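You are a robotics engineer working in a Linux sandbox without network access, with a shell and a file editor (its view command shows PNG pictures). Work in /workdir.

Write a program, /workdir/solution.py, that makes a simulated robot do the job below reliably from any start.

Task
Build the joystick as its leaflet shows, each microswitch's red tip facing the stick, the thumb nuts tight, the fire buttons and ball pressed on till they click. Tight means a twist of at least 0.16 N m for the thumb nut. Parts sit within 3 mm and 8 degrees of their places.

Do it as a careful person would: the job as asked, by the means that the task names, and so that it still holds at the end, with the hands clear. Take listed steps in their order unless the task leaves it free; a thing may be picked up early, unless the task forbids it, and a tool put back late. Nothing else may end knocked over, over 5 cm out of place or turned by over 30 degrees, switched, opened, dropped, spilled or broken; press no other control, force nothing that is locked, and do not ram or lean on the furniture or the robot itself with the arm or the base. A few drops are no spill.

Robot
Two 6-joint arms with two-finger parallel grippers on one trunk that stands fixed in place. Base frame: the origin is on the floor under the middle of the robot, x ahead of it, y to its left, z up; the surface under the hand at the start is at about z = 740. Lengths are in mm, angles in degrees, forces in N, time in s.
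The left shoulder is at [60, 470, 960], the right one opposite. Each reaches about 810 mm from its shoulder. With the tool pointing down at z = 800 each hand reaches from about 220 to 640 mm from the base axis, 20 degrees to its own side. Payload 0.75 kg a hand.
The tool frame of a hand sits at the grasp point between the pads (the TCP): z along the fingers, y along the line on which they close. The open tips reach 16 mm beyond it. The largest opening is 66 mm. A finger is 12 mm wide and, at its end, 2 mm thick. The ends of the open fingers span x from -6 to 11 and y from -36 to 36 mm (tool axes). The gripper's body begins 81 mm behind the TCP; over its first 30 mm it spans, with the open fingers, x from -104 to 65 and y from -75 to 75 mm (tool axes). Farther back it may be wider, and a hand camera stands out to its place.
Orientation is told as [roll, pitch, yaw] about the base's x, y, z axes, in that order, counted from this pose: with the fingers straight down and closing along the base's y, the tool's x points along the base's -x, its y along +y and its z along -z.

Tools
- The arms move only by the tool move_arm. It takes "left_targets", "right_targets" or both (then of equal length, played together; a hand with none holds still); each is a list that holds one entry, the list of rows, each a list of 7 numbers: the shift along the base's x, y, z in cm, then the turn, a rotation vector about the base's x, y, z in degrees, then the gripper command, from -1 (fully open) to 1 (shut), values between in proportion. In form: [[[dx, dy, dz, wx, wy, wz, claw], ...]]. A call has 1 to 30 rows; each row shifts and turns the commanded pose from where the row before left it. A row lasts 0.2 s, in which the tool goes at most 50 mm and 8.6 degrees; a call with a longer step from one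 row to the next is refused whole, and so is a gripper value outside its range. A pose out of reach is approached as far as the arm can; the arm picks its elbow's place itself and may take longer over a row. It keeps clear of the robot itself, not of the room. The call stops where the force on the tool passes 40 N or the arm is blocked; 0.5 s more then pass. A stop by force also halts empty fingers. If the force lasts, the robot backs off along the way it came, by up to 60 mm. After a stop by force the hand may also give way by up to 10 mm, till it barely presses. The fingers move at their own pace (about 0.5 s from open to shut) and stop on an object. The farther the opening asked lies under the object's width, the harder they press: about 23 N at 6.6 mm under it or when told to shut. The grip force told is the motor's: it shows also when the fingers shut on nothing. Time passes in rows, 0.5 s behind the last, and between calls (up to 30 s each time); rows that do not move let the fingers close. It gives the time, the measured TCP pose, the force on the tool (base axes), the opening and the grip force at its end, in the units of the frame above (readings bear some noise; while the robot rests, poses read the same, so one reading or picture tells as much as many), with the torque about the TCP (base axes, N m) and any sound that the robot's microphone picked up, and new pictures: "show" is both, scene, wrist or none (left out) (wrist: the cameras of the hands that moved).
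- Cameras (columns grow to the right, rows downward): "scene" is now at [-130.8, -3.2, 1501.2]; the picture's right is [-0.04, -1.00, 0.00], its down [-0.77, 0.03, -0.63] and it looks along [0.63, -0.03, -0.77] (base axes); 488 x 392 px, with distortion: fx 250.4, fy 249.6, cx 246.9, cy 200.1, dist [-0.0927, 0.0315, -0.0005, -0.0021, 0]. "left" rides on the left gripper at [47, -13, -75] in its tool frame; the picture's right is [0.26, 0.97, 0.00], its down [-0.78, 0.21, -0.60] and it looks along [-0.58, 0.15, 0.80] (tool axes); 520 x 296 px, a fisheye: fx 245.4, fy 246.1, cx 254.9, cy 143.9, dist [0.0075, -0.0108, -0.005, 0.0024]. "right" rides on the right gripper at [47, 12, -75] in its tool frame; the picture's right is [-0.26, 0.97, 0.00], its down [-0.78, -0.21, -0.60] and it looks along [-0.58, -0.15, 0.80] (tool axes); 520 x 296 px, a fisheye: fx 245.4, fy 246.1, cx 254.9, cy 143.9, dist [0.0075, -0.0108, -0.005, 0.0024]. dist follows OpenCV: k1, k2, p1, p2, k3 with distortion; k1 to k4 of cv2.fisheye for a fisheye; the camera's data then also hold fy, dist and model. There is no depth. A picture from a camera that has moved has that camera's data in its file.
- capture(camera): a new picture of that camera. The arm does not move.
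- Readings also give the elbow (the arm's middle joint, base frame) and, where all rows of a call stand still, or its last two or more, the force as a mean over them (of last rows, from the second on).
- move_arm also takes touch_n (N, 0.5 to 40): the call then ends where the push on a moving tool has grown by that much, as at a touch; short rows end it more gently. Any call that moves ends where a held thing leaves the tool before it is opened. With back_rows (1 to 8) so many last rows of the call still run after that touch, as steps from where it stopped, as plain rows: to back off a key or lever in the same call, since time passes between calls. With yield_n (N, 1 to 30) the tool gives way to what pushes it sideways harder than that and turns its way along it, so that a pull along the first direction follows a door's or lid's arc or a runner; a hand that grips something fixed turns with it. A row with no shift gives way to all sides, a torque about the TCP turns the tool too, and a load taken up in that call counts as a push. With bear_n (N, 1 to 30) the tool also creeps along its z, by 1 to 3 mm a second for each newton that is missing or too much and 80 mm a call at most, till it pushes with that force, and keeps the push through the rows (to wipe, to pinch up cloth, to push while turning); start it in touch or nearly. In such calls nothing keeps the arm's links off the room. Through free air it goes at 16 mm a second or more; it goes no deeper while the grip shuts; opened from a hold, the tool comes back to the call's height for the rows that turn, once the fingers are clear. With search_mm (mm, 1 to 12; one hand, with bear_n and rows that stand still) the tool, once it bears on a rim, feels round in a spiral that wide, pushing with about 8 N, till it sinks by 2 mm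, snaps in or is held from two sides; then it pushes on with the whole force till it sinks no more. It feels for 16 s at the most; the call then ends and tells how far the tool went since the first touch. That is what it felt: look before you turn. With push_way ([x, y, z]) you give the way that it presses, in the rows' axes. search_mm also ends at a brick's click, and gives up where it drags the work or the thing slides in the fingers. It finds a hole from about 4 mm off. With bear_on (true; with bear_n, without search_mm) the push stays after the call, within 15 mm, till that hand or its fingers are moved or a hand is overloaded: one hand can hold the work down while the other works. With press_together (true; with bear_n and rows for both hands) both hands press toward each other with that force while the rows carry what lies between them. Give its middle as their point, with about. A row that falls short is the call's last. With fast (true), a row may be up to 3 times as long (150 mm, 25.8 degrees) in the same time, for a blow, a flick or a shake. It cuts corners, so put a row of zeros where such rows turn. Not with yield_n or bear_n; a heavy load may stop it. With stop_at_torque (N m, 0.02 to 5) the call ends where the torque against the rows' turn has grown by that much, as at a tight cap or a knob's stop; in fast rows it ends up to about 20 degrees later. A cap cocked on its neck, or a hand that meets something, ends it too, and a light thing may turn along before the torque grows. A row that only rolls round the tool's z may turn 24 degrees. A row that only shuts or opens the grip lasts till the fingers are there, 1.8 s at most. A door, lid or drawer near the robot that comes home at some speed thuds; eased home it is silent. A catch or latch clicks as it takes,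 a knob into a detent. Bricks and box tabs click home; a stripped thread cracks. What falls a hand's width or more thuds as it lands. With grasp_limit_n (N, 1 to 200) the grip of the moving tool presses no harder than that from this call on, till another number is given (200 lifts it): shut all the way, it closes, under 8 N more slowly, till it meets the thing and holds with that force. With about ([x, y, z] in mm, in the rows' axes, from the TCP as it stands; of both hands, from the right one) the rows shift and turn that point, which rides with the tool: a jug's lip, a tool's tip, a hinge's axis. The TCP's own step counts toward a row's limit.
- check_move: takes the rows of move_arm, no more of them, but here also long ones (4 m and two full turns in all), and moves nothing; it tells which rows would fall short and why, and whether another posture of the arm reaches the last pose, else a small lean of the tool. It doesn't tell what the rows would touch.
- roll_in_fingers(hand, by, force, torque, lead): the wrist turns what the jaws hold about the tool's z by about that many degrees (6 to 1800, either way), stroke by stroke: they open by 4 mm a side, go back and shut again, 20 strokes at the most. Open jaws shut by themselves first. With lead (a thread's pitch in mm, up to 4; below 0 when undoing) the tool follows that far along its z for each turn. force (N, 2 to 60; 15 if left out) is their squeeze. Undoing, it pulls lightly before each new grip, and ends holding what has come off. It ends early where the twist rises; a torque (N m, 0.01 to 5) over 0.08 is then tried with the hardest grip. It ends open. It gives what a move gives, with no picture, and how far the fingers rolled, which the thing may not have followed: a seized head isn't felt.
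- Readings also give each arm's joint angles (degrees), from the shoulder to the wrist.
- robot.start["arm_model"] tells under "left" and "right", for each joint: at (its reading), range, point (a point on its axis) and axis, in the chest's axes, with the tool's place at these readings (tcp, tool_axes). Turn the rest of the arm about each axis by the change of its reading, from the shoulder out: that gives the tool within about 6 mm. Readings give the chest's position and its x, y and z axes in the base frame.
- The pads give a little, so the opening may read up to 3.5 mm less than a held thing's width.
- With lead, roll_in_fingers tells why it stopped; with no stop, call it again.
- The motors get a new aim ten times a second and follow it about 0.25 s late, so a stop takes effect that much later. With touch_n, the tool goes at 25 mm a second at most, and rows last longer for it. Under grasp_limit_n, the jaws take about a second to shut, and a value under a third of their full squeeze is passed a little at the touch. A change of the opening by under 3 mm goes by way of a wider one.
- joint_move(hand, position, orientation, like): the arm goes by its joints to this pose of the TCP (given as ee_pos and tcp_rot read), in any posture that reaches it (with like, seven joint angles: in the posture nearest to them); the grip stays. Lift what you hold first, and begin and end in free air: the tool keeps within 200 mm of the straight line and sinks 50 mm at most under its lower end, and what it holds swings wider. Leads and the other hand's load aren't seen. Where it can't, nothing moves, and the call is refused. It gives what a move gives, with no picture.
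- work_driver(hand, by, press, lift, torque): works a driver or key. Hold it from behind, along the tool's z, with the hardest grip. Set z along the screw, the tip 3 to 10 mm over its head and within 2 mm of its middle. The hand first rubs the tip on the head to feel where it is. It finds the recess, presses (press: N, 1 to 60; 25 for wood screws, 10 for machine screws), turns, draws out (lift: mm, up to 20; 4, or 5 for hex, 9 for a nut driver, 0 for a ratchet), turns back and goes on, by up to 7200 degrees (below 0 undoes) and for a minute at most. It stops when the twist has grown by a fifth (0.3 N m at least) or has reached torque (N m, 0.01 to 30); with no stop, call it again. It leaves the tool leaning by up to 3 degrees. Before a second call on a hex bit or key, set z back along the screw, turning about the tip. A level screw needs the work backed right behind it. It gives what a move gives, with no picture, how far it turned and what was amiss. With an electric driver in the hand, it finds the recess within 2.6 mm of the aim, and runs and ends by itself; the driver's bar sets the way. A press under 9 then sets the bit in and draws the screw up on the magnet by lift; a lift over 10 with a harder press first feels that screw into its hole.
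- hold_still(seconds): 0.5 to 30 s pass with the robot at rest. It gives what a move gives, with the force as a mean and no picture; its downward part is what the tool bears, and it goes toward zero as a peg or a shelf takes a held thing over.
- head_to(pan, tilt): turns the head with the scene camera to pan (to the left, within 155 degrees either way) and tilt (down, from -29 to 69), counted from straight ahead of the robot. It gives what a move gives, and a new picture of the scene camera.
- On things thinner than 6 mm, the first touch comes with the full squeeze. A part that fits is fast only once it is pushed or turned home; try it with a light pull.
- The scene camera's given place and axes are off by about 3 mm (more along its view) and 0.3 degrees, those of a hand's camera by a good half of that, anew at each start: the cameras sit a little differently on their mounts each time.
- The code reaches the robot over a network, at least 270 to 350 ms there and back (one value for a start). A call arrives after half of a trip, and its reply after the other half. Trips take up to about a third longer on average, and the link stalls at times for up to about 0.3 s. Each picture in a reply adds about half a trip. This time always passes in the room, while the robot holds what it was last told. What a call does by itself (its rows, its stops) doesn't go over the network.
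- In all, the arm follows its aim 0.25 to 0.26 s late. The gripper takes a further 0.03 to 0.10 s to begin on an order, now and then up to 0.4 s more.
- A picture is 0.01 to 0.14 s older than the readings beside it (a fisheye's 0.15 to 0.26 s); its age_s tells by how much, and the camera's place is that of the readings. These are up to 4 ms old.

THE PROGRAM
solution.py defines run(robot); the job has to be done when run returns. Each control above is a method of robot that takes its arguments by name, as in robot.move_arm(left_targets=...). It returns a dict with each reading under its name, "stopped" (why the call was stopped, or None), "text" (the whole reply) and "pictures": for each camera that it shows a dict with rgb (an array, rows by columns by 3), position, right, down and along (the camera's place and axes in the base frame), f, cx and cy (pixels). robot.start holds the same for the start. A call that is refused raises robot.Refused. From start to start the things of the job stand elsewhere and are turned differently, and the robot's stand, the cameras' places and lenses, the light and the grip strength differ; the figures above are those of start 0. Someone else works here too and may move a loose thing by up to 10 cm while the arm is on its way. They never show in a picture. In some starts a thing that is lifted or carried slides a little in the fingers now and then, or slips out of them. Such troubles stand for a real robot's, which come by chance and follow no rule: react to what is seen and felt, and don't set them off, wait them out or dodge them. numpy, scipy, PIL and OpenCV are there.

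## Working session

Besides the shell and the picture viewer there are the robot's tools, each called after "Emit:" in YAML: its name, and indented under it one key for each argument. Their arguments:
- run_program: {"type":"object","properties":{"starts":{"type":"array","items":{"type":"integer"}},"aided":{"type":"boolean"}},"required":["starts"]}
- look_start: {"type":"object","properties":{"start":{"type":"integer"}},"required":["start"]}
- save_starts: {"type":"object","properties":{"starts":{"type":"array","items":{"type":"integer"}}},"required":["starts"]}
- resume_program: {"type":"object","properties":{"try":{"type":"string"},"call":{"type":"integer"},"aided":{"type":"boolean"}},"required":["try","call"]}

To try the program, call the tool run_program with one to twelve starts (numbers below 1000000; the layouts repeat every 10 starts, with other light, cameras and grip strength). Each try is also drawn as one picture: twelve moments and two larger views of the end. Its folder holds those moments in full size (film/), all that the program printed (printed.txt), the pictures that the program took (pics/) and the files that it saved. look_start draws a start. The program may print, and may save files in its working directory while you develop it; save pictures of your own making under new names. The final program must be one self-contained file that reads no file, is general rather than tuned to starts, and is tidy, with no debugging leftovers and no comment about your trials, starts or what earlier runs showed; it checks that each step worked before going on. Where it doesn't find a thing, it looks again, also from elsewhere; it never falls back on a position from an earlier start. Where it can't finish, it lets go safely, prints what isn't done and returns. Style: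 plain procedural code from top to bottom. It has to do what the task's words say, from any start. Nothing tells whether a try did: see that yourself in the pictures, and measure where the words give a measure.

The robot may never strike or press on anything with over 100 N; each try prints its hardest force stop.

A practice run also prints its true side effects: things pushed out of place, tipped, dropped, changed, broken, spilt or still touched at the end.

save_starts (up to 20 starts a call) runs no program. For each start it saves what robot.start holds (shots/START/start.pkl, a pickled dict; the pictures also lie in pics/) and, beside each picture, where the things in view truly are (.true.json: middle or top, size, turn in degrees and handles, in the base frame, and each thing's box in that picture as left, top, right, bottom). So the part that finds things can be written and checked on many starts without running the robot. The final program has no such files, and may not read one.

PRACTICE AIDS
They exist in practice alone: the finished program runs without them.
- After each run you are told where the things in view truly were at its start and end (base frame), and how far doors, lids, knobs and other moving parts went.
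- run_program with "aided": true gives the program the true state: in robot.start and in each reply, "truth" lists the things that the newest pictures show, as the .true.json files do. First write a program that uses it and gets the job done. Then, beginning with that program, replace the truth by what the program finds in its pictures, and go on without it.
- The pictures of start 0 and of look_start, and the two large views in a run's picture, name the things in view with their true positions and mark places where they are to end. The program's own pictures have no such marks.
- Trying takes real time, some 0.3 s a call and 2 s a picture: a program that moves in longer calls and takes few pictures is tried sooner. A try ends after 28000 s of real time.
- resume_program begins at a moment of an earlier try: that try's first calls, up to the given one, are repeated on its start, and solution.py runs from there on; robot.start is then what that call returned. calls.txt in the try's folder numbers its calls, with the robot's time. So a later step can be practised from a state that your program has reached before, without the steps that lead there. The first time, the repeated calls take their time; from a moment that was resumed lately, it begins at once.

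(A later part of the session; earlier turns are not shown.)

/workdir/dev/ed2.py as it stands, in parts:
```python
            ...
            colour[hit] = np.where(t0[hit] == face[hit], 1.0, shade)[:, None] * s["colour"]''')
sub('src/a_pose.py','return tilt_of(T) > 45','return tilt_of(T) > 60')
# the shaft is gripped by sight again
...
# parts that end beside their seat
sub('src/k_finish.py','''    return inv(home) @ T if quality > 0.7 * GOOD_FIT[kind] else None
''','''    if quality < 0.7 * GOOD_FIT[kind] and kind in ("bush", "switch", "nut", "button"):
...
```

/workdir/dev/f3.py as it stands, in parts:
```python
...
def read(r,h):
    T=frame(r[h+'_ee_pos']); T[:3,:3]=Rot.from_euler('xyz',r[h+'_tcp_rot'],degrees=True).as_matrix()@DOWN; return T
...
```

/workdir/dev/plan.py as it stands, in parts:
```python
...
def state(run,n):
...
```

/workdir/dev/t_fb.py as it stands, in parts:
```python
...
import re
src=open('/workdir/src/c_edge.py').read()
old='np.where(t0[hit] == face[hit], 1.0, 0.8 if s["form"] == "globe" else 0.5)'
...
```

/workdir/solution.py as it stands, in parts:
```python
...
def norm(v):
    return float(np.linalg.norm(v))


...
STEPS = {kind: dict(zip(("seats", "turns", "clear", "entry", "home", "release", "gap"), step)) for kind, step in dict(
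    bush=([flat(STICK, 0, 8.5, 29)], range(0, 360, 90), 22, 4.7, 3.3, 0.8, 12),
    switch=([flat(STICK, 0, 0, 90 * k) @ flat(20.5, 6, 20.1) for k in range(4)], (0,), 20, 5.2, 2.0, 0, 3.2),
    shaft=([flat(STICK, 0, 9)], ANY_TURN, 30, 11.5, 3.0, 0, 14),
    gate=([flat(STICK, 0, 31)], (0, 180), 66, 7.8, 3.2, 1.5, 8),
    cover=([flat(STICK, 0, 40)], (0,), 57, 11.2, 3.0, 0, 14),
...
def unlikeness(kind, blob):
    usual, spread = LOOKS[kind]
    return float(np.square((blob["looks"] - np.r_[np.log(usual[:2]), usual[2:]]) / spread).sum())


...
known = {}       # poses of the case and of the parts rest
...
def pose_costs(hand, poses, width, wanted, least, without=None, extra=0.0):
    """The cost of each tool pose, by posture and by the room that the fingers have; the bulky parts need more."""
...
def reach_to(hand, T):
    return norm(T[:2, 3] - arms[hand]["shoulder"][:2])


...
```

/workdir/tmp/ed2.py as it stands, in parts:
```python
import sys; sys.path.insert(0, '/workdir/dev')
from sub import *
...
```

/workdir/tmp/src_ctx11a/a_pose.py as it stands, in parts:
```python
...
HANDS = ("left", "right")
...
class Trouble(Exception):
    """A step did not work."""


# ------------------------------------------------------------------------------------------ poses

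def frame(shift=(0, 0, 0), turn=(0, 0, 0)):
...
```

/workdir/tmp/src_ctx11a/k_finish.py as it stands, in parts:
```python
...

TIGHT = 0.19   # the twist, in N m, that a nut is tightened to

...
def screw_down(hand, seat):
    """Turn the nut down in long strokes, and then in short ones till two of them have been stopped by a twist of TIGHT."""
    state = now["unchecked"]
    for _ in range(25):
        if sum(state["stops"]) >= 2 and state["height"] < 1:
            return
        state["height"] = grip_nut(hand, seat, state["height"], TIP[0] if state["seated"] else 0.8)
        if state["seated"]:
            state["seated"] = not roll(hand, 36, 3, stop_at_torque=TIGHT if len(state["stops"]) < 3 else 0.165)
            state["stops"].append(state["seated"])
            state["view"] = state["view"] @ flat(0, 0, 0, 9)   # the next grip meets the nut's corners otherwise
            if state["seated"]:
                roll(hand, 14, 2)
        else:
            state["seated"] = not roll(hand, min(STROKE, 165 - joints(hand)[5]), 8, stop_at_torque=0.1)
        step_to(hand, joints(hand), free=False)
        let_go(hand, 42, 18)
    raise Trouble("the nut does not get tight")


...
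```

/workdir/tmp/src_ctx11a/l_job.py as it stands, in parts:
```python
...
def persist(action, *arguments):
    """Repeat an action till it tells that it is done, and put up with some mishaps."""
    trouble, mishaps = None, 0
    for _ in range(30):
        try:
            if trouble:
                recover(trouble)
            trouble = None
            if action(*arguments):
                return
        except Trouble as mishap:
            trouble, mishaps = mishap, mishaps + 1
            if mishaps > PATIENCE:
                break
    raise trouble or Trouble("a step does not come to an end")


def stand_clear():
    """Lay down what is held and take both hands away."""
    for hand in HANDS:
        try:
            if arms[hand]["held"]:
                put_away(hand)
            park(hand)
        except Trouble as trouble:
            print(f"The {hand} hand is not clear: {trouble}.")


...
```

```bash
cd /workdir && cat src/g_plan.py src/i_setup.py
```

```text
# --------------------------------------------------------------------------------- choosing a grip

def hold(width, low, bite, lean, yaws=(0,), places=((0, 0),), rolls=(0,), play=6.0, give=4.5):
    """A way to hold a thing: its width there, the height of the fingertips, how far behind them the grip's middle lies,
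    how far the hand may lean while it fits the part (below 0: for carrying only), the room beside each open finger,
    and how far under the width the opening may read."""
    return dict(width=width, low=low, bite=bite, lean=lean, yaws=yaws, places=places, rolls=rolls,
                opening=width + 2 * play, least=width - give)


HOLDS = dict(
    case=[hold(3, 17, 12, -1, (0, 180), ((0, 53.5), (0, -53.5)), (0, -9, 9, -18, 18), play=7, give=2.7)],
    bush=[hold(19.5, 8.3, 1.7, 0), hold(20, 3, 4, -1)],
    switch=[hold(16, 2.5, 3.5, 0, (90, 270), ((0, 3),)),
            hold(16, 2, 4, -1, (90, 270, 70, 110, 250, 290), ((0, 1),), (0, -8, 8), play=10),
            hold(35, 2, 4, -1, (0, 180, 20, 160, 200, 340), ((0, 3.5),), play=8, give=9),
            hold(16, 2, 4, -1, (50, 130, 230, 310), ((0, 1),), play=15)],
    shaft=[hold(8.3, 24, 5, 48)],
    gate=[hold(30, -0.5, 3, 32, rolls=(0, -9, 9, -18, 18)),
          hold(30, -0.5, 3, -1, (0, -20, 20), ((-46, 0), (46, 0), (-20, 0), (20, 0)), (0, -9, 9, -18, 18), play=9)],
    cover=[hold(43, 5.5, 4, 40, range(0, 360, 15))],
    nut=[hold(24, 5, 4.5, 0, places=((-3.6, 0),)), hold(24, 5, 4.5, -1)],
    button=[hold(21.2, 21.7, 4, 8), hold(29, 13, 7, -1)],
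    washer=[hold(17.2, 4, 3.5, 24)],
    ball=[hold(35, 6.5, 8, 16)],
)
LEANS = (-44, *range(-40, 41, 8), 44, 48, 52, 56)   # above 0, the hand's camera is on the low side and looks ahead
FALLEN_LEANS = (-126, -108, -90, -72, -56, -44, -40, -36, 44, 48, 52, 56, 72, 90, 108, 126)
TURNS = {kind: np.array([flat(0, 0, 0, yaw) for yaw in range(0, 360, 15 if kind in ROUND else 180 if kind == "gate" else 360)])
         for kind in HOLDS}


def pick_options(hand, kind, T, way):
    """The grips of a way to hold a thing: each as a tool pose in the thing's frame, with the turned pose of the thing
    at which it is taken best, the cost of that, and the hand's lean."""
    grips, extra, leans = [], [], []
    for place, yaw, lean, roll in itertools.product(way["places"], way["yaws"], FALLEN_LEANS if has_fallen(T) else LEANS, way["rolls"]):
        G = flat(0, 0, 0, yaw) @ frame(turn=(0, -lean, 0)) @ frame(turn=(roll, 0, 0)) @ FINGERS_DOWN
        G[:3, 3] = np.r_[place, 0] - apply(G, np.array(TIP) - (0, 0, way["bite"]))
        tips = apply(G, [(x, y * (way["opening"] / 2 + 2), TIP[2]) for x in (-1.1, 9.5) for y in (0, -1, 1)])[:, 2]
        G[2, 3] += max(way["low"] - tips[[0, 3]].min(), TABLE + 1 - T[2, 3] - tips.min())
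        grips.append(G)
        leans.append(max(-lean, 2 * lean if kind == "shaft" else lean))   # the shaft's foot stays in the picture
        extra.append((lean / 22) ** 2 + (roll / 9) ** 2 + 0.7 * HOLDS[kind].index(way) +
                     (abs(np.cos(np.radians(yaw))) if kind == "cover" else 1.5 * (yaw % 90 > 0)))
    turned = np.array([M for M in T @ TURNS[kind] if abs(M[2, 1]) < 0.13])   # the fingers close level
    costs = pose_costs(hand, turned[:, None] @ grips, way["opening"], 7, 1, kind, np.array(extra))
    return np.array(grips), turned[costs.argmin(0)], costs.min(0), np.array(leans)


def free_seats(kind):
    return np.array([seat for seat in STEPS[kind]["seats"] if all(other != kind or norm((seat - T)[:3, 3]) > 1 for other, T in built)])


def fitters(kind):
    """The hands that may fit a part. A stretched arm would cock a button in its hole."""
    return [min(HANDS, key=lambda hand: reach_to(hand, known["case"] @ STEPS[kind]["seats"][0]))] if kind == "button" else HANDS


def seat_costs(hand, kind, seats, grips, extra=0.0):
    """The seats with all their turns, and the costs of fitting a part there with each grip."""
    turned = np.array([seat @ flat(0, 0, 0, yaw) for seat in seats for yaw in STEPS[kind]["turns"]])
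    poses = known["case"] @ flat(0, 0, STEPS[kind]["release"]) @ turned[:, None] @ grips
    if is_built("cover"):
        extra = extra + 1.5 * np.abs(poses[..., :3, 0] @ known["case"][:3, 0])   # the boss stays in the camera's view
    if kind == "nut":
        extra = extra + np.maximum(solve(hand, poses)[..., 5] + 50, 0) / 40   # the wrist has room for a stroke
    return turned, pose_costs(hand, poses, HOLDS[kind][0]["width"] + 1, 1.5, -2, kind, extra)


def plan_direct(kind, T, seats):
    """The cheapest way to take a part so that it can go straight to one of the seats."""
    plans, way = [], HOLDS[kind][0]
    for hand in fitters(kind):
        grips, turned, costs, leans = pick_options(hand, kind, T, way)
        total = seat_costs(hand, kind, seats, grips, np.where(leans <= way["lean"], costs, np.inf))[1].min(0)
        best = total.argmin()
        plans.append(dict(cost=total[best], hand=hand, kind=kind, way=way, at=turned[best], grip=grips[best]))
    return min(plans, key=lambda plan: plan["cost"])


def upright_cost(hand, places):
    """The cost of the posture with the fingers straight down at places."""
    poses = np.tile(FINGERS_DOWN, (len(places), 1, 1))
    poses[:, :3, 3] = places
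    return posture_cost(hand, solve(hand, poses) * [1, 1, 1, 1, 1, 0])


def free_places(kind, seats=(), reserved=()):
    """Poses at which a thing can be laid down, and how ill they suit a new, upright grip on it for one of the seats."""
    grid = np.mgrid[260:600:15, -300:301:15, TABLE + 4:TABLE + 5].reshape(3, -1).T
    cost = np.min([upright_cost(hand, grid) + (upright_cost(hand, (known["case"] @ seats)[:, :3, 3]).min(initial=8) if len(seats) else 0)
                   for hand in fitters(kind)], 0)
    room = room_at(grid, kind)
    for T in [*reserved, *[known["case"]] * (kind != "case")]:
        room = np.minimum(room, distance(FOOTPRINT, apply(inv(T), grid)) - 28)
    size = np.abs(HULL[kind][:, :2]).max(0).min()
    cost = np.where(room > size + 20, np.minimum(cost, 30) + (np.maximum(size + 45 - room, 0) / 12) ** 2, np.inf)
    best = [i for i in np.argsort(cost)[:300] if np.isfinite(cost[i])]
    poses = np.array([flat(*grid[i, :2], TABLE, yaw) for i in best for yaw in range(0, 360, 20)]).reshape(-1, 4, 4)
    outline = HULL[kind][cv2.convexHull(HULL[kind][:, :2].astype(np.float32), returnPoints=False)[:, 0]]
    outline = np.vstack([segment(a, b, 12)[0] for a, b in zip(outline, np.roll(outline, 1, 0))]) * (1, 1, 0) + (0, 0, 4)
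    return poses, np.repeat(cost[best], 18) + np.where(room_at(spread(poses, outline), kind).min(-1, initial=99) > 15, 0, np.inf)


def plan_move(kind, T, places, place_costs, hands=HANDS, within=np.inf):
    """The cheapest way to take a thing, with the hand within a distance of its shoulder, and lay it at one of several poses."""
    plans = [dict(cost=np.inf)]
    ways = HOLDS[kind][-1:] if has_fallen(T) else HOLDS[kind]
    for hand, way in itertools.product(hands, ways if len(places) else ()):
        grips, turned, costs, _ = pick_options(hand, kind, T, way)
        costs[np.linalg.norm(spread(turned @ grips, [(0, 0, -80)])[:, 0, :2] - arms[hand]["shoulder"][:2], axis=1) > within] = np.inf
        best = np.argsort(costs)[:16]
        extra = costs[best] + (place_costs + np.linalg.norm(places[:, :2, 3] - T[:2, 3], axis=1) / 300)[:, None]
        total = pose_costs(hand, places[:, None] @ grips[best], way["opening"], 10, 3, kind, extra)
        place, i = np.unravel_index(total.argmin(), total.shape)
        plans.append(dict(cost=total.min(), hand=hand, kind=kind, way=way, at=turned[best[i]], grip=grips[best[i]], to=places[place]))
    return min(plans, key=lambda plan: plan["cost"])


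# Places for the case where both hands reach it from straight above, and how much each is disliked.
STATIONS = [(flat(280 + dx, -15 + dy, TABLE, yaw + turn) @ flat(-STICK, 0), (dx / 15) ** 2 + (dy / 15) ** 2 + (turn / 15) ** 2 + 3 * (yaw > 0))
            for dx in (0, -8) for dy in (0, -12, 15) for yaw in (-90, 90) for turn in (0, -12, 12)]
FOOTPRINT = [block(0, 0, 92, 55, 0, 40, BLACK)]
LIFTING_RANGE = 562.0   # with the case or the hand farther from its shoulder, an arm is too weak to lift the case


# ------------------------------------------------------------------------------------- getting ready

def wake_up(robot):
    """Learn the arms, and where the cameras truly sit on the hands."""
    now.update({"robot": robot, "reply": robot.start, "case moves": 0, "clicks": 0, "shunned": [], "lifting range": LIFTING_RANGE,
                "gate taken": False, "shaft taken": False, "unchecked": None})
    for hand in HANDS:
        set_up_arm(hand)
        develop(hand)
    read_table()
    for hand in HANDS:
        travel(hand, solve(hand, flat(340, 230 * arms[hand]["side"], 890) @ FINGERS_DOWN))
        wide = snap(hand)
        set_fingers(hand, 26)
        fit_mount(hand, [wide, snap(hand)])
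        park(hand)
    call("head_to", pan=0, tilt=52)


def get_bearings():
    """Map the table, and find the case and the parts rest anew if they are not where they were."""
    survey()
    if "case" not in known:
        now["case moves"] += 1
        known["case"] = find("case")
        if not sightings[1:]:
            nearest = nearest_hand(known["case"])
            study_case(nearest, (60, -60))
            study_case(OTHER[nearest], (70, -70, 0))
        survey()
    if "rest" not in known and not now["gate taken"]:
        find("gate")
        survey()
    if "case" not in known:
        raise Trouble("the case is not where it was")


def clutter_near(poses, margin, solids=FOOTPRINT):
    """The clutter that lies within a margin of the case, or of other solids, at any of these poses."""
    cells = np.c_[np.argwhere(now["clutter"]) * now["view"]["cell"] + now["view"]["corner"], np.full(now["clutter"].sum(), TABLE + 5)]
    cells = cells[np.linalg.norm(cells - poses[0][:3, 3], axis=1) < 350]
    cells = cells[np.min([distance(solids, apply(inv(T), cells)) for T in poses], 0) < margin]
    return cells[:, :2] if len(cells) > 20 else cells[:0, :2]


def shift(kind, T, reserved=(), depth=0):
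    """Stand a part on a free place, or else move a neighbour that is in the hand's way. Gives the part's pose.
    A fallen part that the hand cannot stand up is first laid where it can."""
    places, costs = free_places(kind, free_seats(kind), reserved)
    plan = plan_move(kind, T, places, costs)
    if has_fallen(T) and not np.isfinite(plan["cost"]):
        places, way = places @ inv(flat(*T[:2, 3], TABLE)) @ T, HOLDS[kind][-1]
        grips, _, _, leans = pick_options("right", kind, T, way)
        next_grip = [pose_costs(hand, places[:, None] @ grips[np.isin(leans, (40, 52))], way["opening"], 15, 6, kind, costs[:, None]) for hand in HANDS]
        plan = plan_move(kind, T, places, np.min(next_grip, (0, 2)))
    if np.isfinite(plan["cost"]):
        take(plan)
        lay_down(plan["hand"], plan["to"])
        return plan["to"]
    back = unit(arms[nearest_hand(T)]["shoulder"][:2] - T[:2, 3])
    for margin in (35, 55, 80):
        cells = clutter_near([flat(*length * back) @ T for length in (20, 50, 80)], margin, SOLIDS["bush"])
        if len(cells) and depth < 2:
            survey()
            clear_away(cells, [T, *reserved], depth + 1)
            return T
    now["shunned"].append(T[:2, 3])
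    raise Trouble(f"there is no way to move the {kind}")


def clear_away(cells, reserved, depth=0):
    """Move the part that lies on some cells of the map to a free place."""
    def doubt(pair):
        blob, kind = pair
        return unlikeness(kind, blob) + max(np.linalg.norm(cells - blob["at"], axis=1).min() - 110 * (kind == "cover"), 0) + 8 * (kind == "cover")

    kinds = [kind for kind in LOOKS if kind not in ("case", "gate") and len(free_seats(kind))]
    for blob, kind in sorted(itertools.product(now["blobs"], kinds), key=doubt)[:3]:
        for guess in candidates(kind, now["scene"], [blob], blob["at"]):
            T = examine(nearest_hand(guess), kind, guess)
            if T is not None:
                explain(apply(T, HULL[kind]))
                shift(kind, T, reserved, depth)
                return
    raise Trouble("something unknown lies in the way")


def drags():
    """Straight ways over the table that bring the case nearer to a shoulder, so that it can be lifted: cost, hand and poses."""
    for hand, angle in itertools.product(HANDS, range(0, 360, 10)):
        poses = [flat(*length * spin(2, angle)[:2, 0]) @ known["case"] for length in range(0, 200, 12)]
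        ends = [i for i, T in enumerate(poses) if reach_to(hand, T) < min(now["lifting range"], reach_to(hand, poses[0]) - 10) - 35]
        if ends:
            poses = poses[:ends[0] + 1]
            things = bodies("case") + [(KEEP_OUT, np.eye(4))]
            room = min(distance(solids, apply(inv(at) @ T, HULL["case"])).min() for solids, at in things for T in poses[1:])
            cells = len(clutter_near(poses, 8))
            yield len(poses) / 6 + (cells > 0) * 3 + cells / 120 + 50 * (room < 8), hand, poses


def plan_drag(cost, hand, poses):
    """The best grip for dragging the case through poses."""
    way = HOLDS["case"][0]
    grips, turned, costs, _ = pick_options(hand, "case", poses[0], way)
    best = np.argsort(costs)[:40]
    total = pose_costs(hand, np.array(poses)[:, None] @ grips[best], way["opening"], 10, 3, "case", costs[best]).max(0)
    i = best[total.argmin()]
    return dict(cost=cost + total.min() / 3, hand=hand, kind="case", way=way, at=turned[i], grip=grips[i], poses=poses)


def drag_case(plan):
    hand = plan["hand"]
    take(plan, lift=0)
    glide(hand, flat(*(plan["poses"][-1] - known.pop("case"))[:2, 3], 1) @ tool(hand), pace=0.12, free=False)
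    let_go(hand, plan["way"]["opening"], 45)


def bring_case():
    """One move toward having the case where both hands reach it: clear its way, drag it or carry it. Tells whether it is there."""
    get_bearings()
    stations, costs = (np.array(column) for column in zip(*STATIONS))
    if min(max(norm((T - known["case"])[:2, 3]), abs(wrap(yaw_of(T) - yaw_of(known["case"])))) for T in stations) < (45 if built else 11):
        return True
    in_the_way = [clutter_near([T], 36) for T in stations]
    costs = costs + [4 * (len(cells) > 0) + len(cells) / 120 for cells in in_the_way]
    best, free = costs.argmin(), np.array([len(cells) == 0 for cells in in_the_way])
    lifters = [hand for hand in HANDS if reach_to(hand, known["case"]) < now["lifting range"]]
    plan = plan_move("case", known["case"], stations[free], costs[free], lifters, now["lifting range"])
    if free[best] and np.isfinite(plan["cost"]):
        take(plan)
        lay_down(plan["hand"], plan["to"])
        known["case"] = plan["to"]
        now["case moves"] += 1
        return False
    drag = min((plan_drag(*way) for way in sorted(drags(), key=lambda way: way[0])[:8]), key=lambda plan: plan["cost"])
    poses = drag["poses"]
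    on_the_way = clutter_near(poses, 8 if np.isfinite(drag["cost"]) else 70)
    if not free[best]:
        clear_away(in_the_way[best], [stations[best], *poses * (reach_to(drag["hand"], poses[0]) > now["lifting range"] - 55)])
    elif len(on_the_way):
        clear_away(on_the_way, [*poses, stations[best]])
    elif np.isfinite(drag["cost"]):
        drag_case(drag)
    else:
        raise Trouble("there is no way to move the case")
    return False


def get_ready():
    """Have the case where both hands reach it, and calibrate them there."""
    if not bring_case():
        return False
    for hand in HANDS:
        study_case(hand, (-90, 0, 90, 160))
    return True
```

```bash
cd /workdir && cat dev/sub.py && cat > tmp/ed11.py <<'EOF'
import sys; sys.path.insert(0, '/workdir/dev')
def sub(name, old, new):
    p = '/workdir/src/' + name; s = open(p).read(); assert s.count(old) == 1, (name, old, s.count(old)); open(p, 'w').write(s.replace(old, new))
sub('k_finish.py', 'TIGHT = 0.19   # the twist, in N m, that a nut is tightened to', 'TIGHT = 0.165   # the least twist, in N m, that a nut is tightened to; the first tries ask for more')
sub('k_finish.py', '''    """Turn the nut down in long strokes, and then in short ones till two of them have been stopped by a twist of TIGHT."""''',
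 '''    """Turn the nut down in long strokes, and then in short ones till two of them have been stopped by a twist of TIGHT.
    One such stop will do once the fingers keep slipping round the nut."""''')
sub('k_finish.py', 'if sum(state["stops"]) >= 2 and state["height"] < 1:', 'if sum(state["stops"]) >= (2 if len(state["stops"]) < 5 else 1) and state["height"] < 1:')
sub('k_finish.py', 'stop_at_torque=TIGHT if len(state["stops"]) < 3 else 0.165)', 'stop_at_torque=TIGHT + 0.025 * (len(state["stops"]) < 3))')
sub('g_plan.py', '''    return [min(HANDS, key=lambda hand: reach_to(hand, known["case"] @ STEPS[kind]["seats"][0]))] if kind == "button" else HANDS''',
 '''    if kind == "button" and "case" in known:
        return [min(HANDS, key=lambda hand: reach_to(hand, known["case"] @ STEPS[kind]["seats"][0]))]
    return HANDS''')
sub('g_plan.py', '''    for T in [*reserved, *[known["case"]] * (kind != "case")]:''', '''    for T in [*reserved, known["case"]] if "case" in known and kind != "case" else reserved:''')
sub('a_pose.py', '''    """A step did not work."""
''', '''    """A step did not work."""


MISHAPS = (Trouble, LookupError, ValueError, cv2.error)   # the others come of a picture or a plan that holds nothing of use
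''')
sub('l_job.py', 'except Trouble as mishap:', 'except MISHAPS as mishap:')
sub('l_job.py', '''        except Trouble as trouble:
            print(f"The {hand}''', '''        except MISHAPS as trouble:
            print(f"The {hand}''')
sub('l_job.py', '''    except Trouble as trouble:
        left =''', '''    except MISHAPS as trouble:
        left =''')
EOF
python tmp/ed11.py && ./build.sh && python -m py_compile solution.py && cd dev && (OMP_NUM_THREADS=1 timeout 400 python sim.py 100 4 2>&1 | tail -3); cd ..; awk 'length > 150' solution.py | wc -l; grep -n -i -E "trial|debug|start [0-9]|run [0-9]|TODO|open\(|pickle|truth" solution.py | head
```

```text
def sub(f,a,b,n=1):
    f='/workdir/'+f; s=open(f).read(); assert a in s,(f,a); open(f,'w').write(s.replace(a,b) if n==0 else s.replace(a,b,n))
def between(f,a,b,new):
    f='/workdir/'+f; s=open(f).read(); i=s.index(a); j=s.index(b,i) if b else len(s); open(f,'w').write(s[:i]+new+s[j:])
ok 4 of 4 moves 4.5 26s
1
```

```bash
cd /workdir && awk 'length > 145 {print FILENAME": "FNR": "length": "$0}' src/*.py | cut -c1-230; python - <<'EOF'
import ast, re
src = open('/workdir/solution.py').read(); t = ast.parse(src)
names = [n.name for n in t.body if isinstance(n, ast.FunctionDef)] + [x.id for n in t.body if isinstance(n, ast.Assign) for tg in n.targets for x in ast.walk(tg) if isinstance(x, ast.Name)]
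print('unused:', [n for n in names if len(re.findall(r'\b%s\b' % n, src)) < 2])
import collections; print('dups:', [n for n, c in collections.Counter(names).items() if c > 1])
import builtins
defined = set(names) | set(dir(builtins)) | {'itertools', 'cv2', 'np', 'least_squares', 'Rotation', 'Trouble'}
for f in t.body:
    if isinstance(f, ast.FunctionDef):
        loc = {a.arg for n in ast.walk(f) if isinstance(n, ast.arguments) for a in n.args + n.kwonlyargs + [x for x in (n.vararg, n.kwarg) if x]} | {n.id for n in ast.walk(f) if isinstance(n, ast.Name) and isinstance(n.ctx, ast.Store)} | {n.name for n in ast.walk(f) if isinstance(n, (ast.FunctionDef, ast.ExceptHandler))}
        used = {n.id for n in ast.walk(f) if isinstance(n, ast.Name) and isinstance(n.ctx, ast.Load)}
        if used - loc - defined: print(f.name, 'undefined', used - loc - defined)
        un = {n for n in loc - used - {f.name, '_', None}}
        if un: print(f.name, 'unused', un)
EOF
```

```text
src/i_setup.py: 54: 152:         next_grip = [pose_costs(hand, places[:, None] @ grips[np.isin(leans, (40, 52))], way["opening"], 15, 6, kind, costs[:, None]) for hand in HANDS]
src/i_setup.py: 75: 146:         return unlikeness(kind, blob) + max(np.linalg.norm(cells - blob["at"], axis=1).min() - 110 * (kind == "cover"), 0) + 8 * (kind == "cover")
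unused: ['run']
dups: []
```

```bash
cd /workdir && python - <<'EOF'
import sys; sys.path.insert(0, 'dev')
from sub import sub
sub('src/i_setup.py', '''        next_grip = [pose_costs(hand, places[:, None] @ grips[np.isin(leans, (40, 52))], way["opening"], 15, 6, kind, costs[:, None]) for hand in HANDS]
''', '''        poses = places[:, None] @ grips[np.isin(leans, (40, 52))]
        next_grip = [pose_costs(hand, poses, way["opening"], 15, 6, kind, costs[:, None]) for hand in HANDS]
''')
sub('src/i_setup.py', '''        return unlikeness(kind, blob) + max(np.linalg.norm(cells - blob["at"], axis=1).min() - 110 * (kind == "cover"), 0) + 8 * (kind == "cover")
''', '''        away = np.linalg.norm(cells - blob["at"], axis=1).min()
        return unlikeness(kind, blob) + (max(away - 110, 0) + 8 if kind == "cover" else away)
''')
EOF
./build.sh && python -m py_compile solution.py && cd dev && (FALL=1 OMP_NUM_THREADS=1 timeout 400 python sim.py 104 3 2>&1 | tail -3); cd ..; mkdir -p tmp/src_ctx11b && cp src/* tmp/src_ctx11b/ && cp solution.py tmp/final_B.py; wc -l solution.py
```

```text
105 !there is no way to move the nut.|miss nut|FAIL there is no way to move the nut
106 fmove-nut:4|fFmove-button:26|fmove-button:4
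ok 1 of 3 moves 16.3 70s
1957 solution.py
```

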